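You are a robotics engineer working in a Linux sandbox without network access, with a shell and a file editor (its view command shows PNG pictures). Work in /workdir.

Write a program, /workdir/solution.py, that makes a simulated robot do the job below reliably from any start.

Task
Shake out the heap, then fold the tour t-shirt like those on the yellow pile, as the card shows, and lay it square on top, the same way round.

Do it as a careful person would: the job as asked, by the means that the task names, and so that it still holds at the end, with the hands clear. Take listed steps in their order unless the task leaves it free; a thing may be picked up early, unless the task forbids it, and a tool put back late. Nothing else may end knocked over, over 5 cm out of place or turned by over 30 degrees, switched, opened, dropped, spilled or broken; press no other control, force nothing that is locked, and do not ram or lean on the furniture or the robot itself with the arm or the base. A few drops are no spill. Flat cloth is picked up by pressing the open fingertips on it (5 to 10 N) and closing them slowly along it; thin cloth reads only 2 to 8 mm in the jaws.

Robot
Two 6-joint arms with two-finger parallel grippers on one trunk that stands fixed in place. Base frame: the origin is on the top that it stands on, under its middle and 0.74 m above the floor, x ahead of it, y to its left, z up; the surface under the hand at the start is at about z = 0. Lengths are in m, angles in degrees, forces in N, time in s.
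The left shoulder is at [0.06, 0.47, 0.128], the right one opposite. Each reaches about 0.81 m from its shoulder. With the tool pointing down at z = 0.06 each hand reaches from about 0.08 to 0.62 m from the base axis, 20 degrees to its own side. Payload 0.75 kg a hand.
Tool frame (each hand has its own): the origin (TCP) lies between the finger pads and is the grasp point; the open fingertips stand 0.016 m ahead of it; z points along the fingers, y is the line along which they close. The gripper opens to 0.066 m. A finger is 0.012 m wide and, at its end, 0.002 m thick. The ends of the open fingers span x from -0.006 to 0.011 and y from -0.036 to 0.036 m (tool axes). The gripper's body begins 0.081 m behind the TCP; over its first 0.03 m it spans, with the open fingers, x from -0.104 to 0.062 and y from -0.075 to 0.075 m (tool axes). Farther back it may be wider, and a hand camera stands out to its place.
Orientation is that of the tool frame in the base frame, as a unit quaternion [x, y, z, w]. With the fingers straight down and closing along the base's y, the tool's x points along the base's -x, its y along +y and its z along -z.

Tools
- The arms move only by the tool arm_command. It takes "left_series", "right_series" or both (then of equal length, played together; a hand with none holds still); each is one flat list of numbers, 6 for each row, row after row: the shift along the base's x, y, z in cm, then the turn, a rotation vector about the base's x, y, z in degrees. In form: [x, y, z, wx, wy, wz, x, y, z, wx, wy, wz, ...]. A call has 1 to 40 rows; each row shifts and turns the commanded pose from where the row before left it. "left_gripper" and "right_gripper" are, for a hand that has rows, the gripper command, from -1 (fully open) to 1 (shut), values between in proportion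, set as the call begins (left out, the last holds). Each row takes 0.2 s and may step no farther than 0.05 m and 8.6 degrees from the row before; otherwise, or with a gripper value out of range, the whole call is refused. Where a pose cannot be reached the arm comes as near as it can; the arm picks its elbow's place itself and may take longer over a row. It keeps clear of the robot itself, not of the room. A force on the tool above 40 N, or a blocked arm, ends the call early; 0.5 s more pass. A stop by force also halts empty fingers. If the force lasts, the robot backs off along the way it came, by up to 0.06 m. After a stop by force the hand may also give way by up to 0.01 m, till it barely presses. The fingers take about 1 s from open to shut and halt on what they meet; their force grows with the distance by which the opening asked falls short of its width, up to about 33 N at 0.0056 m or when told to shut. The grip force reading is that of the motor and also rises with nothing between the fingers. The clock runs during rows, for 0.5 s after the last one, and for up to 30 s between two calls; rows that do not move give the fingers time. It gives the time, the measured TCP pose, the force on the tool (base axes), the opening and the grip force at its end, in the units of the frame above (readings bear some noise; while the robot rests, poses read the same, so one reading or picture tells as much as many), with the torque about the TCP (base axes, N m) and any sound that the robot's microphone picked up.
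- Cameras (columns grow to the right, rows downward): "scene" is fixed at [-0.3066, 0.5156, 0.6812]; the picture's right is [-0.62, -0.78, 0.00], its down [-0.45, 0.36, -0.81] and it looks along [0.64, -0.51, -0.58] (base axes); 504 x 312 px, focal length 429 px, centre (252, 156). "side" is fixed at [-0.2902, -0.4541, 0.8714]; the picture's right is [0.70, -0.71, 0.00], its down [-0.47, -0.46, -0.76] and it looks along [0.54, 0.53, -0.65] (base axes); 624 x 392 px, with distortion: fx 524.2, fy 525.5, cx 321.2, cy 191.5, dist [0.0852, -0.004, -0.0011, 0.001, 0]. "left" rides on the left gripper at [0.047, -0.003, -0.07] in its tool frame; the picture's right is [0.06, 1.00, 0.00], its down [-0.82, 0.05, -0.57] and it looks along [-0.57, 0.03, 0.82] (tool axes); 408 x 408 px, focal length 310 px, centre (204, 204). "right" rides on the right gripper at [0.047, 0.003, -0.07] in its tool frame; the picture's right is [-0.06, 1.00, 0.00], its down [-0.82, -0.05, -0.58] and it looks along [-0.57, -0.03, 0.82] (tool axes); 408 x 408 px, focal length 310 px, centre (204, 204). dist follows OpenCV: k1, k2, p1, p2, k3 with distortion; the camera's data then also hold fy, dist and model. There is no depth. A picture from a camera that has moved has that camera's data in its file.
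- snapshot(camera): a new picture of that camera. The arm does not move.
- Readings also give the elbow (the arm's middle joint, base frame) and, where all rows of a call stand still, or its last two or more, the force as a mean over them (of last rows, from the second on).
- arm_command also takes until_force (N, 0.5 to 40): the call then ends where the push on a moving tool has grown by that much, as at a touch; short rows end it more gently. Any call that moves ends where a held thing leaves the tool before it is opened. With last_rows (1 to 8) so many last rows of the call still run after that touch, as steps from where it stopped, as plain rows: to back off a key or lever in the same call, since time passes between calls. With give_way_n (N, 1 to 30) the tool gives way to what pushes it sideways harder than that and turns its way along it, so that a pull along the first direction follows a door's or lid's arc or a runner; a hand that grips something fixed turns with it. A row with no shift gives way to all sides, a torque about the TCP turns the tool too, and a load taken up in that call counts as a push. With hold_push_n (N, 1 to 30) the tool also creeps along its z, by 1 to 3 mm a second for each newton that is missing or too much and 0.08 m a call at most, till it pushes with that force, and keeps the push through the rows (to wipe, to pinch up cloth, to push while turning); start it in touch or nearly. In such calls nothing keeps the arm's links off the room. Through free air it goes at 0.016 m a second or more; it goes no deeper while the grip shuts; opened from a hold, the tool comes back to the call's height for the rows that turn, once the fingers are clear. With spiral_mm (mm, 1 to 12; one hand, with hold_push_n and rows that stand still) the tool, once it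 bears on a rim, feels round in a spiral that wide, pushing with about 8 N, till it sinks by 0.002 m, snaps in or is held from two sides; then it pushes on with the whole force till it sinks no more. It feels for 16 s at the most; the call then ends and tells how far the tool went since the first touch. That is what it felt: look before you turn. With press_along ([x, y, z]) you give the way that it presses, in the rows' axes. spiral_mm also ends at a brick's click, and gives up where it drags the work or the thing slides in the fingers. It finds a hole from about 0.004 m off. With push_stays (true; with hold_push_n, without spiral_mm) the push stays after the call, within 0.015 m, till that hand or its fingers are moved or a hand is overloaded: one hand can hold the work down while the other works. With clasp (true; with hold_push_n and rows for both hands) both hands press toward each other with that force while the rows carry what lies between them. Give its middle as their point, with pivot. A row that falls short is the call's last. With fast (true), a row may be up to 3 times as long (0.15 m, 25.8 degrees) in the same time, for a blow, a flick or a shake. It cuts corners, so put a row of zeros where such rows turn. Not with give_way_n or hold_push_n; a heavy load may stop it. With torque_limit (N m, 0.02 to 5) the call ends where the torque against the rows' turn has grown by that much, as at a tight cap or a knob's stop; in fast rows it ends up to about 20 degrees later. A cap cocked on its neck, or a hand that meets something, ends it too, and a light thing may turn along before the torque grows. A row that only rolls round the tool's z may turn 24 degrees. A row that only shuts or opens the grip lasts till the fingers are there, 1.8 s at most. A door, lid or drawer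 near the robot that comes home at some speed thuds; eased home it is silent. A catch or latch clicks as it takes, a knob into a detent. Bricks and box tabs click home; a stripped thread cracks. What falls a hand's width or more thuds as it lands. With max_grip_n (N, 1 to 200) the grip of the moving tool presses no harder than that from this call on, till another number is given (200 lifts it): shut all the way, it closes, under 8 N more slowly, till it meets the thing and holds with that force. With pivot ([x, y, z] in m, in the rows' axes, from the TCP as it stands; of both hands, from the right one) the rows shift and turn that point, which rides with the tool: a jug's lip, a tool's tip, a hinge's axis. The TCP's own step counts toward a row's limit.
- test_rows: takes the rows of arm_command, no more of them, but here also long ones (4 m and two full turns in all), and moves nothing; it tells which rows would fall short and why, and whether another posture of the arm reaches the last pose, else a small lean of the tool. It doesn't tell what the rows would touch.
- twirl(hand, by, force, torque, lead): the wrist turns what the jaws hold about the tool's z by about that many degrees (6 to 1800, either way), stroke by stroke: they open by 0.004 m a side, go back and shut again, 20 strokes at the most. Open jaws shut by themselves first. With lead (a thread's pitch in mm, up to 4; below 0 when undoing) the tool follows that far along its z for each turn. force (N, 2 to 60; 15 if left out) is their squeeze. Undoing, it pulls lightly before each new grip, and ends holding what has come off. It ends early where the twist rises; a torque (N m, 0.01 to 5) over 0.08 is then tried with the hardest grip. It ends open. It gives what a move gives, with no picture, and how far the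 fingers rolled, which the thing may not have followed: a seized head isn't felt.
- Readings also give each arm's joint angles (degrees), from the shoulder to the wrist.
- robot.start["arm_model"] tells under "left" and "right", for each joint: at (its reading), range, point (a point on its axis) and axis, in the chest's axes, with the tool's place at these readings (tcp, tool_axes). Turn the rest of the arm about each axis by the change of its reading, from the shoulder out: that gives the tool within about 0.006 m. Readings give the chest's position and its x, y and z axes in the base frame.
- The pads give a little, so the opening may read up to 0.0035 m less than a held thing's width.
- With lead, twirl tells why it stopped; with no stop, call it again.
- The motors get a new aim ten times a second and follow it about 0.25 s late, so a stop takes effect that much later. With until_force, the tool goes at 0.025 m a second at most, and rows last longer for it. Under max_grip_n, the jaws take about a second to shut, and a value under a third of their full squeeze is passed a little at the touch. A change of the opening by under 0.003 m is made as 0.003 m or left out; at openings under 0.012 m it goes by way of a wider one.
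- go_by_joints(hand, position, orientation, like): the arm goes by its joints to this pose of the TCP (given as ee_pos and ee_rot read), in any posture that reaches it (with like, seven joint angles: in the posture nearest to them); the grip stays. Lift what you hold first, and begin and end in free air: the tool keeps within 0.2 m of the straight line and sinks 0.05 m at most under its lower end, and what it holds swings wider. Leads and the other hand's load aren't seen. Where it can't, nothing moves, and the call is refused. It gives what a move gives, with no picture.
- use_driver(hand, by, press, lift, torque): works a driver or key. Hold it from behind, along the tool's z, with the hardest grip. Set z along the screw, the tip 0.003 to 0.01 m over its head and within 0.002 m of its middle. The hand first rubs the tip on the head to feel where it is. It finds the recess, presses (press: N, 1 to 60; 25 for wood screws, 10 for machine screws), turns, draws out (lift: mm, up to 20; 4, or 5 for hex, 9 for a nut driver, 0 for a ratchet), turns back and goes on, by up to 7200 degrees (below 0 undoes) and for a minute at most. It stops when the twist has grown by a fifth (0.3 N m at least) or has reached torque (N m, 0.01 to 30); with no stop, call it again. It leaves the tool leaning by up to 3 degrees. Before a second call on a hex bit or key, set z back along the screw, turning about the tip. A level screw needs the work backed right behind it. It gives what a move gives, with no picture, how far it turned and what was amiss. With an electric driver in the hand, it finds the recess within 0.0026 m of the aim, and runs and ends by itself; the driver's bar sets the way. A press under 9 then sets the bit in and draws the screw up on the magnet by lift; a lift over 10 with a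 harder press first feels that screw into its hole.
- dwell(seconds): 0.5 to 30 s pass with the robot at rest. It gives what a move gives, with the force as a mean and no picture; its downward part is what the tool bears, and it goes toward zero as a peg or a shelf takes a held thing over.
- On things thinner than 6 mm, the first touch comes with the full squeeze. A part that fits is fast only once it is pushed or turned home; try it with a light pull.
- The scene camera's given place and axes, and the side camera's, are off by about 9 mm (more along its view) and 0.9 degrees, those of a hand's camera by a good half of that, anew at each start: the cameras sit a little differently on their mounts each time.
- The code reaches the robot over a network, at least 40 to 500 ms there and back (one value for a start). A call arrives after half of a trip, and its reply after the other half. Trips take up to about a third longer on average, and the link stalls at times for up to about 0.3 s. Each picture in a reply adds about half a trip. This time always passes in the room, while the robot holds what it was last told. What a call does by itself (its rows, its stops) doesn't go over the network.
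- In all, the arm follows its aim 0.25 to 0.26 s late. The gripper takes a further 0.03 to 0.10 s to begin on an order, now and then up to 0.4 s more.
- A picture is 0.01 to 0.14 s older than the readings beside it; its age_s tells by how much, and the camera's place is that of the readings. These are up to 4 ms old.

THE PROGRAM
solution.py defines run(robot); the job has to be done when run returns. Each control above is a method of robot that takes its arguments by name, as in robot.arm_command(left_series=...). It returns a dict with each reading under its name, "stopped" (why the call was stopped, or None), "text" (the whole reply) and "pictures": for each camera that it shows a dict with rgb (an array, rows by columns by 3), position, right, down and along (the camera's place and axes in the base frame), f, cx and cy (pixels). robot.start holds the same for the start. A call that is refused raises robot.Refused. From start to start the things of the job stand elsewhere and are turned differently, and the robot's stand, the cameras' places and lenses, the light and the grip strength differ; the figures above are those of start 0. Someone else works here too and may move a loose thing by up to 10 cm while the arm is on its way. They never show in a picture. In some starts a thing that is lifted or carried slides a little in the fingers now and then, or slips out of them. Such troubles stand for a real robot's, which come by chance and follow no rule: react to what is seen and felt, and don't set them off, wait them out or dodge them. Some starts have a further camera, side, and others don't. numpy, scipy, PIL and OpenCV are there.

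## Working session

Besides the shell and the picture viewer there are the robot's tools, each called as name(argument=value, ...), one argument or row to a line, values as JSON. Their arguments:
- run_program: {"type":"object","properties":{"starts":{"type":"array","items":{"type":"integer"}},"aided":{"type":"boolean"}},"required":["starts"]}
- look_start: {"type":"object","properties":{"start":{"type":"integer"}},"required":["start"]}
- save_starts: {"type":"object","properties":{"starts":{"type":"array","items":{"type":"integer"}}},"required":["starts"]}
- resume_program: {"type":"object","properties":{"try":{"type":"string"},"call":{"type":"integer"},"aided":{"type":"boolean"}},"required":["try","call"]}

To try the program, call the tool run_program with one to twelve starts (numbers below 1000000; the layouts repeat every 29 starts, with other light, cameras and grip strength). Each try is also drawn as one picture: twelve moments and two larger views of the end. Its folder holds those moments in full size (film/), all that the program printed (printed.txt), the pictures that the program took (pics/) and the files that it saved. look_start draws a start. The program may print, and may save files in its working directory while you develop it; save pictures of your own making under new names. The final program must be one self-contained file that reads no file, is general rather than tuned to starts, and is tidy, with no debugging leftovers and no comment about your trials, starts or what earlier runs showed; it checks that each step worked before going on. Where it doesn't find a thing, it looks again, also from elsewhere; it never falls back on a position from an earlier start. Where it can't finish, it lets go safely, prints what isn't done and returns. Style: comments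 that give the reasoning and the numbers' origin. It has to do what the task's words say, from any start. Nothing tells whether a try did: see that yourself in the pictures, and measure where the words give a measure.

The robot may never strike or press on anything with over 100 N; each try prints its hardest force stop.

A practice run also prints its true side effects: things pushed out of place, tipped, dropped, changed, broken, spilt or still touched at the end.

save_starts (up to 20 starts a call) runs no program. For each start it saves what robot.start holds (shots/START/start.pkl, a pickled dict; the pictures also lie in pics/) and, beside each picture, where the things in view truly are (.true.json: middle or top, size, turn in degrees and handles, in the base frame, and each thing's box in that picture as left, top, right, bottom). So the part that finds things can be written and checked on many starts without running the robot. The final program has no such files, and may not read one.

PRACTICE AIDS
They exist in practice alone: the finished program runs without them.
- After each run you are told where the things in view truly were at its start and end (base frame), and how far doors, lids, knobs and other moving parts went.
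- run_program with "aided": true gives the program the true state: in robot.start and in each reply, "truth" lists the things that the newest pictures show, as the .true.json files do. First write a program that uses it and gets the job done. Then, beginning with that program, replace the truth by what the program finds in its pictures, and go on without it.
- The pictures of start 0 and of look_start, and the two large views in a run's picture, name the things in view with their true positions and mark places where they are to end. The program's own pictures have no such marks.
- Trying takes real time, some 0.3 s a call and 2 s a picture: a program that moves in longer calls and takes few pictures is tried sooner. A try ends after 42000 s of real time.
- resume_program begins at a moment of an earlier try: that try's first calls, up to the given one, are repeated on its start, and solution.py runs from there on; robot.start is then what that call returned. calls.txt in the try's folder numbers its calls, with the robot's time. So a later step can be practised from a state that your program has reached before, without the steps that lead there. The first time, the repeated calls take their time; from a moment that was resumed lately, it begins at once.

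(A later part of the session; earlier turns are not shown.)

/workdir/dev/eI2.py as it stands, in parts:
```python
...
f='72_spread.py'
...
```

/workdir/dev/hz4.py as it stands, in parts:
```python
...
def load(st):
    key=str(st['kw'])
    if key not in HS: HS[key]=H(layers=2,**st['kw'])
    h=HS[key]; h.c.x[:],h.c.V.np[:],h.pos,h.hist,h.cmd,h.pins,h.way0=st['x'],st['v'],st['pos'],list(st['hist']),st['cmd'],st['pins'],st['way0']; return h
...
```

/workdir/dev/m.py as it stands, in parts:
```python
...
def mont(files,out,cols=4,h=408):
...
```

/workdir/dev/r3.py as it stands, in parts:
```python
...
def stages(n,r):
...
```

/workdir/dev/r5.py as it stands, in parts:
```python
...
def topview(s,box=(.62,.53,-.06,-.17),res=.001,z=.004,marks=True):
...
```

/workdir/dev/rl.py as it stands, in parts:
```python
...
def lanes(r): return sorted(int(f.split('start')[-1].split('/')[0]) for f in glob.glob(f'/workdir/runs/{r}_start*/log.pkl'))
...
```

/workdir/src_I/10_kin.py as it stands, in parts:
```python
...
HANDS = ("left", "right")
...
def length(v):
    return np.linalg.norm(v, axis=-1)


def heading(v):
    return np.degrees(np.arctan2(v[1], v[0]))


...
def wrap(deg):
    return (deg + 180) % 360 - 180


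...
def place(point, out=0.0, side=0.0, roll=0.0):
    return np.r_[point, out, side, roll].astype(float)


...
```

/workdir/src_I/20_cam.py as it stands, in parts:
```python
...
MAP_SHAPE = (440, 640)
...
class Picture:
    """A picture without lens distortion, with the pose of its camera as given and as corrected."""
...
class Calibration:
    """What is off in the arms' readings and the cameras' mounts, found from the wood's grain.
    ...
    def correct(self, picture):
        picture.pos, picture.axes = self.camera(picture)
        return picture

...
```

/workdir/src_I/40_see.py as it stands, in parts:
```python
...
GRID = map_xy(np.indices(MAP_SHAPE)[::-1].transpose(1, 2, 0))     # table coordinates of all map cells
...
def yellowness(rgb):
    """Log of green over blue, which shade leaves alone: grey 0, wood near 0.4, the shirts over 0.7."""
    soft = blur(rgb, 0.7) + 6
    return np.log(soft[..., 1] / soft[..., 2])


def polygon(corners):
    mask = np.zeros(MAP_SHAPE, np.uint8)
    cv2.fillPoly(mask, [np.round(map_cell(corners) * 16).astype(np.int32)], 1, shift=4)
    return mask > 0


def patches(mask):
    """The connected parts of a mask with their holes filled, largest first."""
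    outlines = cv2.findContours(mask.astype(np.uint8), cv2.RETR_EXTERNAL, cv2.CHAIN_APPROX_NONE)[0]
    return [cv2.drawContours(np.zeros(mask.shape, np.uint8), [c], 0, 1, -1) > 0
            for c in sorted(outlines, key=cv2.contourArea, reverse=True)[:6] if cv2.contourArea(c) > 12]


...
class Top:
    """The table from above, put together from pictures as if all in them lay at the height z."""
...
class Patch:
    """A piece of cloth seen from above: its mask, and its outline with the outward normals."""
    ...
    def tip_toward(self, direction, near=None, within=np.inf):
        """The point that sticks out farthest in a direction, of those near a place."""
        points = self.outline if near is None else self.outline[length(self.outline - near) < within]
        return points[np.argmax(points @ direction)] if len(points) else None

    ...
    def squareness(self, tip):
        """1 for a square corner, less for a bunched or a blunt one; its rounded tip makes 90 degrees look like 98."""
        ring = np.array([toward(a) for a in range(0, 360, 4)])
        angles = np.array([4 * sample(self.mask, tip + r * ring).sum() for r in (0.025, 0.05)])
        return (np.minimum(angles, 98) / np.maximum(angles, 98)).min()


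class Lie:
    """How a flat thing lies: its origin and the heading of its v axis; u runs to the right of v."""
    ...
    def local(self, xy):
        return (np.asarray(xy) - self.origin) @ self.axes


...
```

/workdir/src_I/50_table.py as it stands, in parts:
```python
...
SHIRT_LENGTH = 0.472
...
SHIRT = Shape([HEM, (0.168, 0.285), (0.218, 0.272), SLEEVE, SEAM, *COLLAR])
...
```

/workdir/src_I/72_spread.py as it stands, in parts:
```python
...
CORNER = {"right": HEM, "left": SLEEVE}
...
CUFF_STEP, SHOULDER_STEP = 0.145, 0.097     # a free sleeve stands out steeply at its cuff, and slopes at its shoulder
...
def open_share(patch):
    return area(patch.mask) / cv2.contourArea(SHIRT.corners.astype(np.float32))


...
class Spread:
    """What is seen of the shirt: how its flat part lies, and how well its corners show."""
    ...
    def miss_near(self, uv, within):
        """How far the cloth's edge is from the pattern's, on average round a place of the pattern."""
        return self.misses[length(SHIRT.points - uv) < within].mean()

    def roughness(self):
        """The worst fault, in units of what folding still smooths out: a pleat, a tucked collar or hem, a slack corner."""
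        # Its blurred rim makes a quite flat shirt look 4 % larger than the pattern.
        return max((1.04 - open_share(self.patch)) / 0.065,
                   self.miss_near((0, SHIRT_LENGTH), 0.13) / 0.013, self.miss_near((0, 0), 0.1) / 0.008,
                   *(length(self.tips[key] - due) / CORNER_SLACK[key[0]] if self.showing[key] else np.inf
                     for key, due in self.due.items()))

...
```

```bash
cd /workdir/dev; cat r3.py | head -40; cat ../src/40_see.py | sed -n '/^class Patch/,/^class Oblong/p' ; grep -n "^SLEEVE\|^HEM\|^SHIRT\|^PRINT" ../src/40_see.py
```

```text
# r3.py round "[starts]" : fold stages with lies and spots
from rl import *
def tipsof(sp):
    if 'xy' in sp: d=toward(sp['closing'])*sp['opening']/2; return sp['xy']-d,sp['xy']+d
    if 'tips' in sp: return sp['tips']
    return sp['inner'],sp['inner']+toward(sp['outward'])*sp['opening']
def stages(n,r):
    G=L(n,r); C=Calibration(['left','right','scene','side']); out=[]; P=[]; sp=None
    for k,t,w,a,rep in G:
        if k=='note' and a[0]=='cal': C.errors=rep['errors']; wood=rep['wood']
        if k=='arm_command': P=[]
        if k=='snapshot': P.append(C.correct(Picture(a['camera'],rep['pictures'][a['camera']])))
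        if k=='note' and a[0]=='look': out.append(dict(stage=a[1],t=t,P=list(P),tr=rep.get('truth'),wood=wood))
        if k=='note' and a[0] in('spread','lie') and out: out[-1]['lie']=Lie(*rep['lie']); out[-1]['rep']=rep
        if k=='note' and a[0]=='spots' and out: out[-1].setdefault('spots',rep['spots']); sp=rep['spots']
        if k=='note' and a[0]=='pinch' and out and 'spots' in out[-1] and out[-1]['spots'] is sp and 'xy' not in list(sp.values())[0]:
            for h in sp:
                p=rep['pose'][h]; R=axes_of(h,p); c=p[:3]+R@[.002,0,TIP]; sp[h]['tips']=[(c+k*R[:,1]*sp[h]['opening']/2)[:2] for k in(-1,1)]
    return out
def draw(n,s,z=.005,k=1):
    T=Top([(p,yellowness(p.rgb)-s['wood'][p.name]) for p in s['P'] if p.name in HANDS],z); im=cv2.resize(T.rgb[...,::-1].clip(0,255).astype(np.uint8),None,fx=k,fy=k,interpolation=cv2.INTER_CUBIC); q=lambda p:tuple(((map_cell(p)+.5)*k-.5).round().astype(int).tolist())
    if 'lie' in s: cv2.line(im,q(s['lie'].place((-.1,0))),q(s['lie'].place((.1,0))),(255,255,255)); cv2.line(im,q(s['lie'].origin),q(s['lie'].place((0,.472 if s['stage']!='hem' else -.23))),(255,255,255))
    for sp in s.get('spots',{}).values(): a,b=tipsof(sp); cv2.line(im,q(a),q(b),(0,200,0),2)
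    if s['tr'] and 'own_corners' in s['tr']:
        for i,c in enumerate(s['tr']['own_corners']+[s['tr']['neck']]): cv2.circle(im,q(c),2,[(0,0,255),(255,0,255),(255,0,0),(255,255,0),(255,255,255)][i],-1)
    im=(im[70*k:400*k,90*k:470*k] if s['stage']!='end' else im[220*k:430*k,350*k:592*k]).copy(); cv2.putText(im,'%d %s t%.0f'%(n,s['stage'],s['t']),(3,14),0,.5,(255,255,255),1); return im
if __name__=='__main__':
    rows=[]
    for n in eval(sys.argv[2]):
        S=stages(n,sys.argv[1]); i=[j for j,s in enumerate(S) if s['stage']!='spread']
        if i: rows.append([draw(n,s,.045 if s['stage']=='end' else .005) for s in S[i[0]-1:][:6]])
    k=max(map(len,rows)); mont([i for r in rows for i in (r+[r[0]*0]*k)[:k]],'/workdir/view/a.jpg',k,min(330,int(2000/k*330/380)))
class Patch:
    """A piece of cloth seen from above: its mask, and its outline with the outward normals."""

    def __init__(self, mask, top):
        self.mask, self.top = mask, top
        found = cv2.findContours(mask.astype(np.uint8), cv2.RETR_EXTERNAL, cv2.CHAIN_APPROX_NONE)[0]
        cells = max(found, key=len)[:, 0]
        self.outline = map_xy(cells)
        normals = unit(sample(np.dstack(np.gradient(blur(mask, 2))), self.outline))
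        # Where something hides the cloth, the mask's outline is not the cloth's edge.
        true = sample(grow(top.bare, 3), self.outline)
        self.edge, self.normals = (self.outline + normals * CELL / 2)[true], normals[true]
        self.points = GRID[mask]
        self.centre = self.points.mean(axis=0)
        self.search = cKDTree(np.c_[self.edge, NORMAL_WEIGHT * self.normals])

    def tip_toward(self, direction, near=None, within=np.inf):
        """The point that sticks out farthest in a direction, of those near a place."""
        points = self.outline if near is None else self.outline[length(self.outline - near) < within]
        return points[np.argmax(points @ direction)] if len(points) else None

    def farthest_from(self, xy):
        return self.outline[np.argmax(length(self.outline - xy))]

    def nearest_to(self, xy):
        return self.outline[np.argmin(length(self.outline - xy))]

    def outward_at(self, tip):
        """The heading in which a corner points."""
        near = length(self.points - tip)
        return heading(tip - self.points[near < near.min() + 0.05].mean(axis=0))

    def squareness(self, tip):
        """1 for a square corner, less for a bunched or a blunt one; its rounded tip makes 90 degrees look like 98."""
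        ring = np.array([toward(a) for a in range(0, 360, 4)])
        angles = np.array([4 * sample(self.mask, tip + r * ring).sum() for r in (0.025, 0.05)])
        return (np.minimum(angles, 98) / np.maximum(angles, 98)).min()


class Lie:
    """How a flat thing lies: its origin and the heading of its v axis; u runs to the right of v."""

    def __init__(self, origin, way):
        self.origin, self.way = np.asarray(origin, float), way
        self.axes = rz(way - 90)[:2, :2]

    def place(self, uv):
        return self.origin + np.asarray(uv) @ self.axes.T

    def local(self, xy):
        return (np.asarray(xy) - self.origin) @ self.axes


def relief(pictures, lie, half, heights):
    """Points of a rectangle in its own axes, and the height at which the cloth's weave agrees best between the pictures.

    The height is NaN where they agree at none.
    """
    uv = np.mgrid[-half[0]:half[0]:CELL, -half[1]:half[1]:CELL].transpose(1, 2, 0)
    weaves = [blur(grey, 0.7) - blur(grey, 3) for grey in (np.log(p.rgb[..., :2].mean(axis=2) + 5) for p in pictures)]
    along_u, along_v = (at(CELL * axis, 0) for axis in lie.axes.T)
    scores = []
    for z in heights:
        maps = [p.onto(weave, at(lie.place(uv[0, 0]), z), along_v, along_u, uv.shape[:2]) for p, weave in zip(pictures, weaves)]
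        maps = [m / np.sqrt(blur(m * m, 2) + 1e-5) for m in maps]
        scores.append(np.mean([blur(a * b, 3) for a, b in itertools.combinations(maps, 2)], axis=0))
    return uv, np.where(np.max(scores, axis=0) > 0.25, heights[np.argmax(scores, axis=0)], np.nan)


class Outline:
    """Points of a flat thing's edge with their outward normals, in its own axes."""

    def __init__(self, points, normals):
        self.points, self.normals = np.array(points), np.array(normals)

    def misses(self, lie, patch):
        """For each point of the outline, how far the nearest edge point is, and which it is."""
        return patch.search.query(np.c_[lie.place(self.points), NORMAL_WEIGHT * self.normals @ lie.axes.T])

    def agreement(self, lie, patch):
        """For each point of the outline, from 0 to 1 how well the patch's edge follows it."""
        return np.exp(-(self.misses(lie, patch)[0] / 0.008)**2)

    def refined(self, lie, patch, tolerances=(0.02, 0.014, 0.01, 0.01, 0.008, 0.008)):
        """The lie, moved step by step onto the parts of the edge that are near."""
        for tolerance in tolerances:
            miss, nearest = self.misses(lie, patch)
            weight = np.exp(-(miss / tolerance)**2)
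            slopes = np.c_[self.normals, (self.points[:, ::-1] * (-1, 1) * self.normals).sum(axis=1)]
            off = ((lie.local(patch.edge[nearest]) - self.points) * self.normals).sum(axis=1)
            step = np.linalg.solve(slopes.T * weight @ slopes + np.diag([1, 1, 0.02]), slopes.T * weight @ off)
            lie = Lie(lie.place(step[:2]), lie.way + np.degrees(step[2]))
        return lie


class Shape(Outline):
    """A symmetric outline, given by the corners of its right half from the bottom up."""
    SPACING = 0.005

    def __init__(self, half):
        self.corners = np.vstack([half, np.array(half)[::-1] * (-1, 1)])
        points, normals, telling = [], [], []
        for a, b in zip(self.corners, np.roll(self.corners, -1, axis=0)):
            n = max(round(length(b - a) / self.SPACING), 1)
            points += [a + (b - a) * (k + 0.5) / n for k in range(n)]
            normals += [unit((b - a)[::-1] * (1, -1))] * n
            telling += [min(np.sqrt(20 / n), 1)] * n      # any fold could pass for a long straight side
        super().__init__(points, normals)
        self.telling = np.array(telling)

    def matched(self, lie, patch, weights=1.0):
        """The length of outline that the patch's edge follows."""
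        return (weights * self.agreement(lie, patch)).sum() * self.SPACING

    def likeness(self, lie, patch):
        """What speaks for a lie, less what speaks against it: a part folded over stays inside the outline."""
        outside = distance_to(polygon(lie.place(self.corners)))[patch.mask]
        return self.matched(lie, patch, self.telling) - 15 * area(outside > 0.012) - 1.5 * outside.max()

    def fitted(self, patch, ways):
        """The lie, of about these headings, that matches most of the edge.

        Each edge point votes for where the shape's middle would be if it were
        a point of the shape with the same normal.
        """
        middle, found = self.points.mean(axis=0), []
        points, normals = patch.edge[::3], patch.normals[::3]
        bins = np.arange(-0.24, 0.241, 0.008)
        for way in ways:
            axes = Lie((0, 0), way).axes
            i, j = np.nonzero(normals @ axes @ self.normals.T > 0.97)
            votes = points[i] - (self.points[j] - middle) @ axes.T - patch.centre
            counts = blur(np.histogram2d(*votes.T, bins=(bins, bins), weights=self.telling[j])[0], 0.7)
            peak = bins[list(np.unravel_index(counts.argmax(), counts.shape))] + 0.004
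            found.append((counts.max(), Lie(patch.centre + peak - axes @ middle, way)))
        best = [self.refined(lie, patch) for _, lie in sorted(found, key=lambda f: -f[0])[:30]]
        return max(best, key=lambda lie: self.likeness(lie, patch))


class Oblong:
```

```bash
cd /workdir/dev; cat > r81.py <<'E'
# trails: which true corner is held / pinched next
from r5 import *
for r,n in eval(sys.argv[1]):
    G=L(n,r); print('==',n); last=None
    for k,t,w,a,rep in G:
        if k!='note': continue
        if a[0]=='look' and rep.get('truth') and 'own_corners' in rep['truth']:
            last=rep['truth']; C=np.array(last['own_corners']+[last['neck']])
            if a[1]=='trail':
                d=length(C[:,:2]-rep['held']); print('%3.0f trail dist from hand'%t,dict(zip(['H0','H1','S0','S1','N'],(d*1e3).round().astype(int).tolist())),'open %.2f'%last['lies_open'])
            else: print('%3.0f look'%t,a[1],'open %.2f'%last['lies_open'])
        if a[0]=='spots' and last:
            for h,s in rep['spots'].items():
                d=length(C[:,:2]-s['inner']); print('      pinch',h,['H0','H1','S0','S1','N'][d.argmin()],'%.0f'%(d.min()*1e3))
E
python3 r81.py "[('026',172)]"; python3 r81.py "[('026',162)]" | tail -24;  python3 r81.py "[('026',152)]" | tail -18
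```

```text
== 172
 27 look spread open 0.17
      pinch left H1 31
 46 trail dist from hand {'H0': 308, 'H1': 192, 'S0': 105, 'S1': 248, 'N': 5} open 0.27
      pinch left H0 27
 67 trail dist from hand {'H0': 8, 'H1': 278, 'S0': 557, 'S1': 289, 'N': 450} open 0.34
      pinch right S0 29
 89 look keep open 0.54
 95 look spread open 0.54
      pinch left S0 33
110 trail dist from hand {'H0': 443, 'H1': 346, 'S0': 21, 'S1': 476, 'N': 219} open 0.38
      pinch left H0 23
126 trail dist from hand {'H0': 46, 'H1': 311, 'S0': 485, 'S1': 180, 'N': 389} open 0.34
      pinch left S0 21
142 trail dist from hand {'H0': 454, 'H1': 352, 'S0': 13, 'S1': 468, 'N': 250} open 0.41
      pinch right S1 37
154 look spread open 0.41
      pinch left N 39
172 trail dist from hand {'H0': 256, 'H1': 69, 'S0': 237, 'S1': 154, 'N': 30} open 0.27
      pinch left H0 33
194 trail dist from hand {'H0': 12, 'H1': 322, 'S0': 444, 'S1': 310, 'N': 468} open 0.32
      pinch left S0 20
211 trail dist from hand {'H0': 522, 'H1': 412, 'S0': 240, 'S1': 280, 'N': 22} open 0.38
      pinch right H0 31
233 look keep open 0.55
240 look spread open 0.55
      pinch left H0 12
255 trail dist from hand {'H0': 97, 'H1': 199, 'S0': 450, 'S1': 442, 'N': 537} open 0.33
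      pinch right N 38
277 look keep open 0.52
283 look spread open 0.52
      pinch left N 29
298 trail dist from hand {'H0': 447, 'H1': 430, 'S0': 153, 'S1': 137, 'N': 11} open 0.38
      pinch left H1 32
314 trail dist from hand {'H0': 128, 'H1': 112, 'S0': 363, 'S1': 439, 'N': 450} open 0.37
      pinch left N 34
332 trail dist from hand {'H0': 333, 'H1': 381, 'S0': 226, 'S1': 201, 'N': 42} open 0.36
      pinch right H1 124
354 look keep open 0.46
361 look spread open 0.46
      pinch left H1 106
376 trail dist from hand {'H0': 177, 'H1': 159, 'S0': 437, 'S1': 394, 'N': 474} open 0.31
      pinch left N 19
393 trail dist from hand {'H0': 475, 'H1': 412, 'S0': 145, 'S1': 302, 'N': 29} open 0.36
      pinch left H0 15
196 look drag open 0.44
206 look hem open 0.29
      pinch left S0 38
      pinch right S1 19
227 look hang open 0.09
242 look laid open 0.26
      pinch left H0 44
263 trail dist from hand {'H0': 22, 'H1': 105, 'S0': 65, 'S1': 87, 'N': 33} open 0.24
      pinch left H1 80
283 trail dist from hand {'H0': 360, 'H1': 248, 'S0': 141, 'S1': 351, 'N': 151} open 0.28
      pinch left H0 31
303 trail dist from hand {'H0': 19, 'H1': 247, 'S0': 498, 'S1': 343, 'N': 498} open 0.41
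      pinch left N 33
323 trail dist from hand {'H0': 449, 'H1': 428, 'S0': 228, 'S1': 291, 'N': 25} open 0.50
      pinch right H0 98
342 look keep open 0.55
347 look spread open 0.55
      pinch left H0 127
363 trail dist from hand {'H0': 93, 'H1': 196, 'S0': 465, 'S1': 260, 'N': 425} open 0.33
      pinch left N 24
379 trail dist from hand {'H0': 409, 'H1': 312, 'S0': 183, 'S1': 218, 'N': 31} open 0.38
      pinch left H0 41
394 trail dist from hand {'H0': 103, 'H1': 193, 'S0': 442, 'S1': 344, 'N': 407} open 0.33
      pinch right N 33
      pinch left S1 22
      pinch right H0 23
357 look side1 open 0.48
364 look spread open 0.48
      pinch left S1 141
380 trail dist from hand {'H0': 406, 'H1': 226, 'S0': 105, 'S1': 444, 'N': 267} open 0.39
      pinch left S1 29
396 trail dist from hand {'H0': 340, 'H1': 464, 'S0': 476, 'S1': 24, 'N': 267} open 0.38
      pinch left S0 41
411 trail dist from hand {'H0': 499, 'H1': 248, 'S0': 22, 'S1': 497, 'N': 256} open 0.36
      pinch left S1 25
432 trail dist from hand {'H0': 367, 'H1': 460, 'S0': 499, 'S1': 23, 'N': 274} open 0.38
      pinch right S0 23
451 look keep open 0.70
456 look spread open 0.71
      pinch left S0 18
471 trail dist from hand {'H0': 408, 'H1': 390, 'S0': 1, 'S1': 440, 'N': 249} open 0.33
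      pinch left H0 52
```

```bash
cd /workdir/dev; cat > r82.py <<'E'
from r5 import *
ims=[]
for r,n,t0,t1 in eval(sys.argv[1]):
  for s in stages(n,r):
    if t0<=s['t']<=t1 and s['stage'] in('trail','keep') and s['P']:
        im,q=topview(s,box=(.52,.62,.10,-.12),res=.0015); cv2.putText(im,'%d %s t%.0f'%(n,s['stage'],s['t']),(3,18),0,.6,(255,255,255),2); ims.append(im)
print(len(ims)); mont(ims,'/workdir/view/a.jpg',4,280)
E
python3 r82.py "[('026',172,60,400),('026',162,300,400),('026',152,390,440)]"
```

```text
26
```

View /workdir/view/a.jpg

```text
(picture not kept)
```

```bash
cd /workdir/dev; cat > r83.py <<'E'
# ends lays: steps, what is held, what the free corner is
from r5 import *
import multiprocessing as mp
def one(a):
    r,n=a; G=L(n,r); C=Calibration(['left','right','scene','side']); P=[]; o=[]; rel=None; pile=None
    for k,t,w,a,rep in G:
        if k=='note' and a[0]=='cal': C.errors=rep['errors']; wood=rep['wood']
        if k=='note' and a[0]=='pile': pile=rep
        if k=='arm_command': P=[]
        if k=='snapshot': P.append((a['camera'],rep['pictures'][a['camera']]))
        if k=='note' and a[0]=='release': rel=rep
        if k=='note' and a[0]=='look' and a[1]=='keep' and rep['truth']:
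            T=Top([(p,yellowness(p.rgb)-wood[p.name]) for p in [C.correct(Picture(*x)) for x in P]],.003)
            pm=polygon(Lie(pile['origin'],pile['way']).place(np.array([[1,1],[1,-1],[-1,-1],[-1,1]])*(np.array(pile['size'][:2])/2+.015)))
            pa=Patch(patches(T.yellow&~pm)[0],T); l,q=[rel['pose'][h][:2] for h in HANDS]; f=Lie((l+q)/2,heading(l-q))
            u,v=f.local(pa.points).T; reach=np.array([np.max(-u[abs(v-s)<.004],initial=0) for s in np.arange(-.23,.201,.005)]); st=(reach[10:]-reach[:-10])*(np.maximum(reach[10:],reach[:-10])>.21)
            K=np.array(rep['truth']['own_corners']+[rep['truth']['neck']])[:,:2]; nm=lambda p:'%s%3.0f'%(['H0','H1','S0','S1','N_'][length(K-p).argmin()],length(K-p).min()*1e3)
            tip=pa.tip_toward(-f.axes[:,0])
            o.append('%s %3d t%3.0f %4.0f/%4.0f reach %3.0f open %.2f span %3.0f L %s R %s free %s'%(r,n,t,st.max()*1e3,st.min()*1e3,reach.max()*1e3,open_share(pa),length(l-q)*1e3,nm(l),nm(q),nm(tip))+(' A' if st.max()>CUFF_STEP and st.min()>-SHOULDER_STEP else ' b' if st.min()<=-SHOULDER_STEP else ' x'))
    return o
with mp.Pool(2) as p: O=sum(p.map(one,[(r,n) for r in('021','022','024','025','026') for n in lanes(r)]),[])
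for k in 'xb': print(*[x for x in O if x[-1]==k],sep='\n')
print(sum(x[-1]=='A' for x in O),'A')
E
time python3 r83.py
```

```text
021  29 t150   86/ -72 reach 280 open 0.64 span 523 L N_  6 R H0 32 free H1 40 x
021  29 t278   57/ -61 reach 268 open 0.55 span 475 L H1106 R S1 26 free S0 91 x
021  42 t 67   41/ -61 reach 251 open 0.45 span 523 L H0 25 R N_ 47 free H1  4 x
021  43 t208   35/ -60 reach 259 open 0.53 span 523 L H0 22 R N_ 82 free H1 30 x
021  57 t145   47/ -72 reach 249 open 0.54 span 523 L H0 21 R S0  8 free H1 82 x
022  59 t 92   79/ -33 reach 226 open 0.47 span 520 L N_ 49 R H1136 free S0  7 x
022  64 t279   43/ -33 reach 228 open 0.51 span 523 L H1 37 R S1  2 free H0  5 x
022  64 t315   45/ -58 reach 267 open 0.50 span 520 L H0 13 R N_ 50 free H1  8 x
022  67 t148   31/ -78 reach 230 open 0.54 span 523 L H0 61 R S0  4 free H1  9 x
022  67 t316  142/ -17 reach 235 open 0.55 span 504 L N_ 27 R H1 30 free S1  9 x
022  77 t178   -0/  -0 reach 198 open 0.33 span 505 L S1 15 R S0 16 free H1 99 x
022  77 t345  138/ -53 reach 262 open 0.57 span 493 L S0 26 R H0 71 free S1  4 x
022  82 t136   33/ -68 reach 220 open 0.39 span 507 L H0 29 R N_ 61 free S1  9 x
022  85 t 98   45/ -58 reach 238 open 0.54 span 523 L S1 22 R H1 10 free H0  8 x
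024  87 t101  106/ -48 reach 242 open 0.55 span 512 L S0 24 R H0 79 free S1 35 x
024  87 t142   26/ -41 reach 233 open 0.54 span 500 L H0 30 R S0 69 free H1  5 x
024  87 t318  144/ -28 reach 238 open 0.45 span 523 L S0 18 R H0  1 free H1 10 x
024  87 t389  112/ -53 reach 263 open 0.52 span 517 L S0 37 R H0 22 free S1 15 x
024 100 t 80  142/ -23 reach 247 open 0.53 span 523 L S0 86 R H0  1 free S1 18 x
024 100 t154   62/ -23 reach 254 open 0.53 span 521 L S0104 R H0  7 free H1  3 x
024 100 t238   58/ -92 reach 249 open 0.55 span 523 L H0 31 R S0  4 free H1 97 x
024 110 t314   70/ -96 reach 249 open 0.51 span 523 L H1 33 R S1 37 free S0 19 x
024 112 t104  132/ -68 reach 319 open 0.71 span 503 L S0 45 R H0 96 free S1 24 x
024 112 t138   -0/ -23 reach 229 open 0.38 span 512 L H0 40 R N_ 14 free S0 22 x
025 124 t220  138/ -66 reach 327 open 0.73 span 499 L S1  5 R H1106 free S0 55 x
025 124 t467   25/ -90 reach 249 open 0.52 span 505 L S0 10 R S1 55 free H1 36 x
025 126 t221  106/ -41 reach 234 open 0.52 span 462 L N_ 21 R H1 45 free S0  4 x
025 127 t408   52/ -43 reach 236 open 0.42 span 504 L S0 12 R S1  6 free H0 14 x
025 127 t494  134/ -70 reach 282 open 0.61 span 481 L N_ 42 R H1138 free S0 11 x
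025 127 t577   45/ -52 reach 251 open 0.50 span 478 L H1120 R S1 12 free S0 81 x
025 129 t 76   53/ -26 reach 242 open 0.37 span 523 L H0  2 R S0  7 free N_  3 x
025 129 t114  140/ -76 reach 315 open 0.61 span 523 L S0 28 R H0 36 free S1 28 x
025 129 t195  116/ -25 reach 243 open 0.52 span 508 L S0 65 R H0 10 free S1 20 x
025 129 t236    7/ -64 reach 220 open 0.50 span 523 L H0 24 R S0  1 free H1 11 x
025 133 t 97   70/ -27 reach 261 open 0.56 span 493 L S1115 R H1  9 free S0 11 x
025 133 t506  108/ -28 reach 271 open 0.60 span 510 L N_ 50 R H1 50 free H0 38 x
025 133 t569   79/ -76 reach 245 open 0.54 span 521 L H0 50 R S0 23 free H1 36 x
025 137 t377   33/ -63 reach 242 open 0.47 span 523 L H0 10 R N_ 80 free H1 18 x
025 137 t432   29/ -41 reach 226 open 0.49 span 519 L H0 20 R S0 32 free S1  8 x
025 137 t469   23/ -29 reach 237 open 0.42 span 523 L S0 10 R H0  4 free H1  7 x
026 158 t 79   -0/  -0 reach 134 open 0.30 span 523 L H0 18 R S0 71 free N_147 x
026 160 t417   24/ -42 reach 239 open 0.60 span 523 L H0  8 R N_ 12 free S0 11 x
026 162 t342   72/ -33 reach 289 open 0.55 span 517 L N_ 18 R H0145 free H1139 x
026 170 t 80   -0/  -0 reach 188 open 0.36 span 523 L H0 10 R S0 23 free N_ 11 x
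026 172 t233   74/ -48 reach 295 open 0.55 span 523 L N_ 25 R H0 21 free H1 45 x
026 172 t277   56/ -56 reach 242 open 0.53 span 523 L H0108 R N_ 10 free S0 14 x
026 172 t354   56/ -39 reach 247 open 0.48 span 477 L N_ 33 R H1117 free S0 98 x
021  29 t 79   66/-146 reach 297 open 0.62 span 523 L H0 11 R S0 21 free S1 82 b
021  29 t189   94/-142 reach 288 open 0.54 span 519 L H1 37 R S1 11 free S0  2 b
021  42 t104   39/-122 reach 256 open 0.60 span 523 L H1 20 R S1  1 free H0103 b
021  43 t 70   47/-126 reach 285 open 0.55 span 523 L H0 26 R S0 12 free S1 86 b
021  43 t138    8/-159 reach 296 open 0.63 span 519 L S0 18 R S1 18 free H0104 b
021  46 t243  144/-138 reach 318 open 0.57 span 450 L H1 72 R S1 13 free S0 11 b
021  49 t 68   62/-173 reach 287 open 0.58 span 523 L H0 11 R S0 61 free S1  4 b
021  54 t 78   58/-159 reach 318 open 0.62 span 523 L H0 15 R S0  6 free S1  6 b
021  57 t 63   60/-147 reach 319 open 0.61 span 523 L H0  7 R S0  2 free H1 96 b
022  58 t361   62/-131 reach 297 open 0.63 span 523 L H1  6 R S1  2 free H0109 b
022  59 t234  248/-233 reach 304 open 0.66 span 521 L S0 23 R S1  7 free H0 37 b
022  60 t127   62/-169 reach 288 open 0.61 span 523 L H1 21 R S1 15 free H0 44 b
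022  60 t160  229/-241 reach 306 open 0.63 span 518 L S0 42 R S1 17 free H1 34 b
022  60 t194   47/-132 reach 259 open 0.55 span 523 L H1 30 R S1  4 free S0  4 b
022  60 t228  241/-237 reach 303 open 0.66 span 522 L S0 23 R S1 21 free H1 37 b
022  62 t 71   38/-134 reach 292 open 0.63 span 522 L H0 18 R S0  9 free S1 99 b
022  64 t 80   62/-169 reach 287 open 0.59 span 523 L H1 28 R S1  9 free S0 16 b
022  64 t114  245/-268 reach 323 open 0.67 span 516 L S0 32 R S1  8 free H1 13 b
022  64 t149   76/-116 reach 278 open 0.57 span 516 L H1 46 R S1 15 free H0 86 b
022  64 t184  229/-207 reach 300 open 0.64 span 523 L S0 28 R S1 17 free H1 48 b
022  64 t239  219/-225 reach 312 open 0.65 span 512 L S0 23 R S1  7 free H1 29 b
022  67 t 76   35/-124 reach 265 open 0.56 span 523 L H0 13 R S0 18 free H1 35 b
022  67 t112  219/-225 reach 300 open 0.63 span 500 L S1 47 R S0 15 free H1128 b
022  67 t186  207/-252 reach 311 open 0.69 span 515 L S1 26 R S0 12 free H0 10 b
022  67 t258  122/-104 reach 268 open 0.56 span 472 L H0 22 R S0 17 free S1 24 b
022  73 t364   84/-193 reach 317 open 0.74 span 523 L H1 12 R S1  6 free S0 65 b
022  77 t 78   62/-159 reach 295 open 0.59 span 523 L H0  5 R S0  8 free S1 71 b
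022  77 t116  258/-101 reach 325 open 0.72 span 493 L S1 59 R S0  3 free H1143 b
022  77 t252   54/ -98 reach 279 open 0.52 span 473 L H0 57 R S0 44 free S1  9 b
022  77 t291   78/-189 reach 308 open 0.67 span 523 L H0 26 R S0 13 free S1 75 b
022  82 t 67   38/-138 reach 285 open 0.54 span 523 L H0 21 R S0 12 free S1 25 b
022  82 t101  223/-237 reach 316 open 0.68 span 489 L S1 50 R S0 35 free H0  8 b
022  85 t 66   58/-110 reach 259 open 0.55 span 523 L H0  5 R S0 29 free H1 32 b
022  85 t132   56/-136 reach 291 open 0.59 span 523 L H0  8 R S0 33 free S1 31 b
022  85 t165  225/-199 reach 298 open 0.66 span 523 L S1 37 R S0 13 free H0133 b
024  87 t 67   64/-150 reach 299 open 0.62 span 523 L H0 28 R S0  4 free S1 37 b
024  87 t354   45/-160 reach 311 open 0.59 span 523 L H0  4 R S0 43 free S1  3 b
024  87 t424   60/-148 reach 312 open 0.60 span 523 L H0 12 R S0  1 free S1 10 b
024  97 t311  241/-216 reach 303 open 0.64 span 523 L S1 20 R S0 25 free H1146 b
024  99 t 66   67/-131 reach 284 open 0.56 span 523 L H0 20 R S0 33 free S1 13 b
024  99 t103   15/-235 reach 326 open 0.72 span 500 L S0 14 R S1 14 free H1  3 b
024  99 t138  260/-261 reach 331 open 0.69 span 501 L S1  8 R S0  7 free H1171 b
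024 100 t188   54/-135 reach 303 open 0.60 span 522 L H0 27 R S0  1 free S1 67 b
024 101 t 67   39/-126 reach 270 open 0.53 span 523 L H0 27 R S0 42 free S1 14 b
024 101 t567  231/-201 reach 287 open 0.58 span 523 L S0 24 R S1  6 free H0 26 b
024 103 t557   62/-174 reach 332 open 0.66 span 522 L H1  9 R S1  9 free S0  2 b
024 103 t594  227/-221 reach 310 open 0.72 span 500 L S1 14 R S0  2 free H0 58 b
024 110 t 64  122/-171 reach 295 open 0.49 span 523 L H0 11 R S0 17 free S1  9 b
024 110 t379  290/-244 reach 317 open 0.53 span 510 L S1 15 R S0 18 free H0 64 b
024 112 t 69   49/-173 reach 321 open 0.68 span 523 L H0 22 R S0  7 free S1 13 b
024 112 t194   92/-169 reach 326 open 0.73 span 519 L H1 13 R S1 11 free S0 92 b
024 115 t 80   49/-155 reach 300 open 0.61 span 523 L H0 15 R S0 13 free H1101 b
024 115 t411   62/-163 reach 292 open 0.60 span 523 L H1  5 R S1 15 free S0 13 b
024 115 t452  237/-252 reach 324 open 0.69 span 519 L S1 10 R S0 16 free H0 39 b
025 117 t 83   76/-193 reach 321 open 0.69 span 523 L H1  9 R S1 14 free S0 98 b
025 123 t345  223/-225 reach 306 open 0.69 span 522 L S1 20 R S0  7 free H0109 b
025 123 t432  175/ -98 reach 326 open 0.62 span 523 L S1  9 R H1  8 free S0 11 b
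025 124 t 64   49/-175 reach 305 open 0.61 span 523 L H0 12 R S0 12 free S1 19 b
025 124 t500   39/-132 reach 254 open 0.56 span 506 L H0 61 R S0  7 free H1102 b
025 124 t535  216/-209 reach 295 open 0.64 span 523 L S0  4 R S1 13 free H1 36 b
025 126 t260   67/-171 reach 339 open 0.64 span 523 L H1 14 R S1 25 free S0  3 b
025 126 t542  212/-211 reach 300 open 0.66 span 523 L S0 24 R S1  2 free H0 55 b
025 129 t155   39/-128 reach 273 open 0.56 span 519 L H0  6 R S0 47 free S1 53 b
025 129 t282  260/-218 reach 303 open 0.68 span 511 L S0 17 R S1 12 free H1113 b
025 129 t537   55/-122 reach 276 open 0.58 span 523 L H1  4 R S1  7 free H0 59 b
025 130 t 86   43/-120 reach 293 open 0.62 span 523 L H0 39 R S0 18 free N_ 78 b
025 130 t272  251/-166 reach 314 open 0.62 span 523 L S0 22 R S1 20 free H0 16 b
025 130 t337   67/-120 reach 275 open 0.57 span 519 L H1 26 R S1  9 free H0 90 b
025 133 t131   67/-148 reach 307 open 0.59 span 523 L H1 17 R S1  6 free S0 13 b
025 133 t167  250/-233 reach 321 open 0.68 span 523 L S1 14 R S0 23 free H0 87 b
025 133 t443  228/-191 reach 312 open 0.64 span 522 L S0 28 R S1  7 free H0 20 b
025 136 t190  271/-242 reach 329 open 0.70 span 518 L S0 11 R S1 11 free H0 34 b
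025 136 t225  237/-276 reach 342 open 0.72 span 516 L S1 10 R S0 19 free H0  5 b
025 136 t258  247/-213 reach 306 open 0.65 span 523 L S0 17 R S1  9 free H0 10 b
025 137 t504   62/-175 reach 322 open 0.62 span 523 L H0 26 R S0  5 free S1  8 b
025 137 t540  245/-186 reach 306 open 0.65 span 513 L S0 10 R S1  9 free H0 33 b
026 152 t451  278/-282 reach 330 open 0.74 span 510 L S1 24 R S0  9 free H0  5 b
026 155 t311   80/-136 reach 294 open 0.63 span 523 L H1  6 R S1 10 free H0 76 b
026 161 t295   54/-195 reach 323 open 0.77 span 523 L H1  5 R S1 15 free S0 77 b
026 161 t332   20/-215 reach 319 open 0.71 span 504 L S1 22 R S0 21 free H1  5 b
026 164 t 74   70/-127 reach 298 open 0.63 span 523 L H0 32 R S0  4 free S1 94 b
026 164 t359  233/-207 reach 297 open 0.65 span 520 L S1 15 R S0 30 free H1106 b
026 165 t 66   60/-136 reach 300 open 0.65 span 523 L H0 19 R S0  7 free N_107 b
026 165 t369  258/-253 reach 327 open 0.72 span 515 L S1 24 R S0 14 free H0 43 b
026 169 t 72   47/-136 reach 292 open 0.57 span 523 L H0 14 R S0  8 free H1 57 b
026 172 t 89   74/-124 reach 261 open 0.55 span 523 L H0 15 R S0 15 free N_121 b
96 A
real	0m9.721s
user	0m16.293s
sys	0m2.200s
```

```bash
cd /workdir/dev; grep -n "SLEEVE\b.*=\|^HEM\|SHIRT =\|PRINT =\|SHIRT_LENGTH =" -A1 ../src/*.py | head -20; cat > r84.py <<'E'
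# bank of patches after side lays
from r5 import *
import multiprocessing as mp
def one(a):
    r,n=a; G=L(n,r); C=Calibration(['left','right','scene','side']); P=[]; o=[]; tr=None
    for k,t,w,a,rep in G:
        if k=='note' and a[0]=='cal': C.errors=rep['errors']; wood=rep['wood']
        if k=='note' and a[0]=='pile': pile=rep
        if k=='arm_command': P=[]
        if k=='snapshot': P.append((a['camera'],rep['pictures'][a['camera']]))
        if k=='note' and a[0]=='look': tr=rep.get('truth'); st=a[1]; new=1
        if k=='note' and a[0]=='spread' and new and tr and st=='spread' and tr['lies_open']>.8:
            new=0; T=Top([(p,yellowness(p.rgb)-wood[p.name]) for p in [C.correct(Picture(*x)) for x in P if x[0] in HANDS]],.003)
            pm=polygon(Lie(pile['origin'],pile['way']).place(np.array([[1,1],[1,-1],[-1,-1],[-1,1]])*(np.array(pile['size'][:2])/2+.015)))
            o.append(dict(r=r,n=n,t=t,tr=tr,rep=rep,layout=pile['layout'],mask=np.packbits(patches(T.yellow&~pm)[0]),bare=np.packbits(T.bare),yellow=np.packbits(T.yellow)))
    return o
with mp.Pool(2) as p: O=sum(p.map(one,[(r,n) for r in('024','026') for n in lanes(r)]),[])
pickle.dump(O,open('/tmp/patches.pkl','wb')); print(len(O))
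E
time python3 r84.py
```

```text
../src/50_table.py:4:HEM, SLEEVE, SEAM = np.array([0.168, 0.0]), np.array([0.271, 0.365]), np.array([0.165, 0.437])
../src/50_table.py:5:SHIRT_LENGTH = 0.472
../src/50_table.py-6-COLLAR = [(0.063, SHIRT_LENGTH), (0.025, 0.459)]
../src/50_table.py:7:SHIRT = Shape([HEM, (0.168, 0.285), (0.218, 0.272), SLEEVE, SEAM, *COLLAR])
../src/50_table.py:8:PRINT = np.array([0.0, 0.318])
../src/50_table.py-9-
--
../src/74_fold.py:7:HEM_SHORT = 0.035   # the hem is laid this far below the collar, which leaves the shoulders bare for the next pinch
../src/74_fold.py:8:HEM_GRIP, HEM_END = 0.026, 0.022        # how far inside the hem it is pinched, and how high it is let go
../src/74_fold.py-9-FOLD_ROOM = 0.018   # carrying the hem over draws the fold this much toward the collar
--
../src/76_stack.py:4:HEM_DEPTHS = (0.033, 0.042, 0.026)      # how much of the hem the pinch takes, try by try
../src/76_stack.py-5-BOTH_HALVES = 0.005     # the jaws read up to 4.5 mm on one half of the bundle, and 6 mm or more on both
187
real	0m4.531s
user	0m7.139s
sys	0m1.406s
```

```bash
cd /workdir/dev; cat > r85.py <<'E'
from r5 import *
import types
def bank():
  for d in pickle.load(open('/tmp/patches.pkl','rb')):
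    un=lambda k:np.unpackbits(d[k])[:MAP_SHAPE[0]*MAP_SHAPE[1]].reshape(MAP_SHAPE)>0
    pa=Patch(un('mask'),types.SimpleNamespace(bare=un('bare'),yellow=un('yellow'))); S=Spread(pa,Lie(*d['rep']['lie'])); yield d,pa,S
if __name__=='__main__':
  for d,pa,S in bank():
    if d['r']!='026' or S.face_up: continue
    lie=S.lie; u,v=lie.local(pa.points).T; pat=polygon(lie.place(SHIRT.corners)); U,V=lie.local(GRID[pat]).T
    body=np.sum((abs(u)<.19)|(v<.2))/np.sum((abs(U)<.19)|(V<.2))
    C=lie.local(np.array(d['tr']['own_corners'])[:,:2])*1e3; sl=C[2:][np.argsort(C[2:,0])]
    f=lambda h,s:'%4d,%4d'%tuple((lie.local(S.tips[h,s])*(s,1)-CORNER[h])*1e3)
    print('%d t%3.0f open %.2f sh %.3f body %.3f col %.1f hem %.1f | NH %s FH %s NS %s(%4d) sq%.1f FS %s(%4d) | way %3.0f r%.1f'%(d['n'],d['t'],d['tr']['lies_open'],open_share(pa),body,S.miss_near((0,SHIRT_LENGTH),.13)/.013,S.miss_near((0,0),.1)/.008,f('right',-1),f('right',1),f('left',-1),-sl[0,0]-271,pa.squareness(S.tips['left',-1]),f('left',1),sl[1,0]-271,wrap(lie.way-d['layout'][1]),S.roughness()))
E
python3 r85.py
```

```text
152 t166 open 0.91 sh 0.953 body 0.946 col 0.4 hem 2.4 | NH  -15,  28 FH   -9,   8 NS  -13, -17( -23) sq0.7 FS    6,  -2(   0) | way   4 r2.4
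152 t191 open 0.92 sh 0.970 body 0.986 col 0.4 hem 0.4 | NH  -18,   7 FH   -2,   4 NS  -56,   5( -76) sq0.6 FS   -1,   3(  -8) | way   1 r1.8
152 t217 open 0.92 sh 0.970 body 0.979 col 0.4 hem 1.0 | NH  -31,  10 FH   -4,   3 NS  -48,  -3( -60) sq0.6 FS    0,   0(  -5) | way   2 r1.5
152 t269 open 0.84 sh 0.884 body 0.874 col 4.2 hem 0.4 | NH  -28,   0 FH    9,   9 NS    0,  -4(  -7) sq0.9 FS   -2,  -6(  -9) | way  -1 r4.2
152 t294 open 0.94 sh 0.989 body 1.010 col 0.4 hem 0.3 | NH    7,  13 FH    1,   7 NS  -66,  25(-104) sq0.7 FS    3,   3(  -1) | way  -0 r2.2
152 t323 open 0.97 sh 1.025 body 1.026 col 0.5 hem 0.3 | NH   -3,   9 FH    2,   1 NS  -15, -27( -21) sq0.8 FS    3,  -1(  -3) | way   0 r1.0
155 t101 open 0.90 sh 0.948 body 0.969 col 1.0 hem 0.2 | NH   -6,   4 FH   -3,  -5 NS  -61,  15(-104) sq0.6 FS   -7, -13( -24) | way   3 r2.0
155 t129 open 0.94 sh 0.989 body 1.000 col 0.7 hem 0.4 | NH   -7,   5 FH  -11,   0 NS  -22, -33( -55) sq0.8 FS   -9,  -1( -22) | way   3 r1.3
155 t157 open 0.96 sh 1.011 body 1.009 col 0.6 hem 0.4 | NH  -13,  11 FH  -10,  -1 NS   -6, -13( -16) sq0.8 FS   -4,  -8( -20) | way   4 r0.6
155 t395 open 0.88 sh 0.935 body 0.954 col 1.3 hem 0.3 | NH  -15,   7 FH    3,   8 NS  -56,  20( -99) sq0.7 FS   -8, -17( -29) | way   2 r1.9
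155 t418 open 0.95 sh 0.998 body 0.994 col 0.9 hem 0.5 | NH  -11,  15 FH   -6,   7 NS   -6,  -7( -17) sq0.9 FS   -4,  -5( -16) | way   4 r0.9
158 t151 open 0.89 sh 0.919 body 0.908 col 1.6 hem 1.6 | NH  -39,   5 FH  -10,  20 NS    4, -12(   0) sq0.9 FS   -8, -13( -21) | way   5 r1.9
158 t182 open 0.91 sh 0.955 body 0.943 col 0.4 hem 1.9 | NH  -10,  54 FH  -13,  15 NS   -2,   0(  -9) sq0.8 FS   -5,  -6( -11) | way   7 r1.9
158 t239 open 0.95 sh 0.993 body 0.997 col 0.5 hem 0.3 | NH   -3,  11 FH    1,   2 NS   -7, -20( -23) sq0.9 FS   -5, -10( -19) | way   2 r0.7
160 t105 open 0.82 sh 0.852 body 0.849 col 4.7 hem 0.4 | NH  -19,  -1 FH   -2,   7 NS  -13,  -1( -27) sq0.7 FS  -10,  -4( -12) | way   1 r4.7
160 t132 open 0.89 sh 0.919 body 0.917 col 0.7 hem 3.7 | NH   -2,  41 FH  -10,  17 NS  -22, -36( -46) sq0.8 FS    4,  12(   0) | way   3 r3.7
160 t163 open 0.91 sh 0.946 body 0.945 col 0.6 hem 1.7 | NH    5,  36 FH  -10,  15 NS  -17, -31( -39) sq0.9 FS    0,   0(  -4) | way   3 r1.7
160 t188 open 0.89 sh 0.932 body 0.926 col 0.4 hem 3.1 | NH    7,  51 FH  -14,  20 NS  -10, -18( -15) sq0.9 FS    2,  13(   1) | way   5 r3.1
160 t239 open 0.97 sh 1.004 body 1.004 col 0.7 hem 0.6 | NH  -14,   8 FH   -5,  -6 NS   -1,  -4( -10) sq0.9 FS   -4,   6( -10) | way   6 r0.7
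161 t 92 open 0.93 sh 0.981 body 0.977 col 0.9 hem 0.2 | NH   -4,  13 FH    6,   1 NS  -11, -33( -38) sq0.8 FS   -4,  -2( -18) | way   0 r1.1
161 t116 open 0.90 sh 0.953 body 0.984 col 1.0 hem 0.2 | NH   -9,   9 FH    2,  -1 NS  -76,  42(-133) sq0.7 FS   -3,  -4( -16) | way   2 r2.7
161 t140 open 0.96 sh 1.008 body 1.006 col 0.8 hem 0.2 | NH   -1,   7 FH    5,  -1 NS   -9, -22( -28) sq0.8 FS    0,  -5( -12) | way   2 r0.8
161 t393 open 0.89 sh 0.941 body 0.968 col 1.0 hem 0.1 | NH    2,  22 FH    3,   5 NS  -74,  40(-109) sq0.6 FS   -2,  -8( -16) | way   2 r2.7
161 t417 open 0.93 sh 0.984 body 1.011 col 0.7 hem 0.2 | NH    2,   8 FH    5,  -3 NS  -66,  35(-129) sq0.7 FS    1,  -2( -10) | way   3 r2.3
161 t442 open 0.95 sh 1.009 body 1.024 col 0.7 hem 0.3 | NH   -2,   2 FH    6,  -1 NS  -55,  36( -96) sq0.7 FS    4,   5(  -7) | way   3 r2.1
162 t121 open 0.95 sh 0.996 body 0.998 col 0.5 hem 0.6 | NH  -17,  11 FH   -6,   2 NS  -19, -26( -50) sq0.8 FS    1,  -1( -15) | way   5 r1.0
162 t146 open 0.98 sh 1.040 body 1.032 col 0.5 hem 0.5 | NH   -4,   0 FH    0,   4 NS   -2, -13(  -5) sq0.8 FS    5,  -2(  -8) | way   3 r0.5
164 t140 open 0.92 sh 0.959 body 0.956 col 0.5 hem 1.2 | NH    0,  29 FH   -5,   6 NS   -4, -16( -16) sq0.9 FS   -9, -20( -29) | way   3 r1.3
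164 t169 open 0.95 sh 0.994 body 0.997 col 0.4 hem 0.4 | NH   -5,   2 FH    0,   0 NS   -5,  -7( -14) sq0.9 FS   -9,  -6( -22) | way   2 r0.7
165 t124 open 0.85 sh 0.893 body 0.929 col 1.9 hem 1.1 | NH   -6,  28 FH    4,   3 NS  -66,  39(-129) sq0.8 FS  -10, -16( -21) | way  -0 r2.4
165 t146 open 0.89 sh 0.941 body 0.970 col 1.2 hem 0.6 | NH    7,  34 FH    4,  -4 NS  -64,  34(-126) sq0.7 FS   -9,  -4( -18) | way  -1 r2.3
165 t196 open 0.90 sh 0.952 body 0.968 col 1.0 hem 0.4 | NH  -12,  13 FH   -2,  -2 NS  -48,  16( -79) sq0.6 FS  -14,  -4( -23) | way  -1 r1.6
165 t220 open 0.92 sh 0.972 body 0.988 col 0.6 hem 0.5 | NH    1,  20 FH    0,  -4 NS  -53,  30( -88) sq0.7 FS  -12,  -2( -21) | way  -1 r1.9
165 t267 open 0.89 sh 0.945 body 0.956 col 0.6 hem 1.4 | NH   -5,  30 FH   -2,  -3 NS  -36,  -6( -58) sq0.6 FS  -17,   0( -26) | way  -1 r1.5
165 t290 open 0.92 sh 0.970 body 0.988 col 0.5 hem 0.4 | NH    0,  19 FH    0,  -3 NS  -54,  28( -97) sq0.7 FS  -14,   3( -23) | way  -1 r1.9
165 t336 open 0.93 sh 0.990 body 1.008 col 0.6 hem 0.2 | NH   -5,   6 FH    9,  -3 NS  -52,  23( -99) sq0.7 FS  -11,  -4( -24) | way  -5 r1.8
165 t427 open 0.87 sh 0.911 body 0.900 col 0.4 hem 3.2 | NH  -68,  24 FH   -4,   7 NS    2, -10(  -3) sq0.9 FS   -7,   3( -21) | way  -2 r3.2
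169 t138 open 0.92 sh 0.963 body 0.961 col 1.1 hem 0.6 | NH   -5,  18 FH    1,   2 NS   -9, -22( -20) sq0.8 FS   -5,  -5( -23) | way  -0 r1.2
169 t162 open 0.91 sh 0.954 body 0.971 col 0.5 hem 0.3 | NH    4,  30 FH   -3,  -6 NS  -44,  27( -76) sq0.7 FS   -3,  -1( -19) | way   1 r1.6
169 t186 open 0.96 sh 1.001 body 0.990 col 0.4 hem 0.4 | NH    7,  23 FH   -3,  -1 NS    3, -11(   6) sq0.9 FS    0,  -3( -15) | way   2 r0.6
169 t401 open 0.92 sh 0.956 body 0.944 col 0.5 hem 2.2 | NH  -27,   9 FH    8,  40 NS   -1,   3(   1) sq0.8 FS   -3, -11( -19) | way  -2 r2.2
169 t425 open 0.96 sh 1.005 body 0.992 col 0.5 hem 0.2 | NH   -8,   3 FH    4,  10 NS    5,   4(   1) sq0.9 FS    0,  -5( -13) | way   1 r0.5
170 t145 open 0.86 sh 0.898 body 0.885 col 0.6 hem 5.1 | NH  -35,  20 FH   12,  32 NS    0,  -3( -13) sq0.9 FS   -7,   3( -10) | way  -1 r5.1
170 t171 open 0.84 sh 0.875 body 0.902 col 0.4 hem 5.3 | NH   -9,  37 FH    1,  27 NS  -77,  44(-144) sq0.7 FS    0,   4(  -2) | way   1 r5.3
170 t197 open 0.90 sh 0.943 body 0.934 col 0.4 hem 3.2 | NH   -4,  35 FH   -1,  17 NS  -14, -13( -34) sq0.7 FS    1,   3(   0) | way   1 r3.2
170 t277 open 0.93 sh 0.989 body 0.980 col 1.3 hem 0.2 | NH    0,   7 FH    8,   1 NS   -4,  -5( -14) sq0.8 FS    0,   2(   0) | way  -2 r1.3
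170 t308 open 0.97 sh 1.026 body 1.023 col 0.5 hem 0.3 | NH   -3,   4 FH   12,   0 NS  -13, -23( -38) sq0.8 FS    2,   0(   0) | way  -0 r0.8
171 t138 open 0.86 sh 0.907 body 0.933 col 0.5 hem 2.6 | NH    4,  73 FH  -15,   5 NS   -3, -14( -13) sq0.9 FS  -63,  52(-117) | way  -7 r2.6
171 t161 open 0.87 sh 0.918 body 0.947 col 0.5 hem 1.4 | NH    2,  55 FH   -5,   6 NS   -7, -10( -18) sq0.9 FS  -54,  33(-107) | way  -9 r2.0
171 t255 open 0.90 sh 0.942 body 0.960 col 0.4 hem 1.3 | NH    0,  64 FH   -9,   0 NS  -69,  22(-113) sq0.6 FS   -4,   1( -10) | way   2 r2.3
171 t307 open 0.84 sh 0.887 body 0.903 col 0.6 hem 3.1 | NH    2,  81 FH   -7,   6 NS  -61,  24(-109) sq0.7 FS   -7,  -5( -13) | way   1 r3.1
171 t394 open 0.92 sh 0.961 body 0.966 col 0.6 hem 0.2 | NH  -28,   0 FH   -2,   0 NS   -8, -16( -29) sq0.8 FS   -7, -30( -26) | way   2 r1.2
171 t422 open 0.92 sh 0.971 body 1.003 col 0.5 hem 0.3 | NH   -6,   2 FH    3,   3 NS  -66,  30(-106) sq0.7 FS   -5, -11( -16) | way  -1 r2.3
171 t446 open 0.94 sh 0.983 body 1.014 col 0.5 hem 0.3 | NH   -3,   4 FH    4,   2 NS  -68,  12(-106) sq0.6 FS   -7,  -3( -14) | way  -1 r2.2
171 t469 open 0.96 sh 1.005 body 1.018 col 0.5 hem 0.3 | NH  -11,   5 FH   -2,  -2 NS  -32, -54( -81) sq0.7 FS   -4,  -3(  -9) | way   0 r2.0
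```

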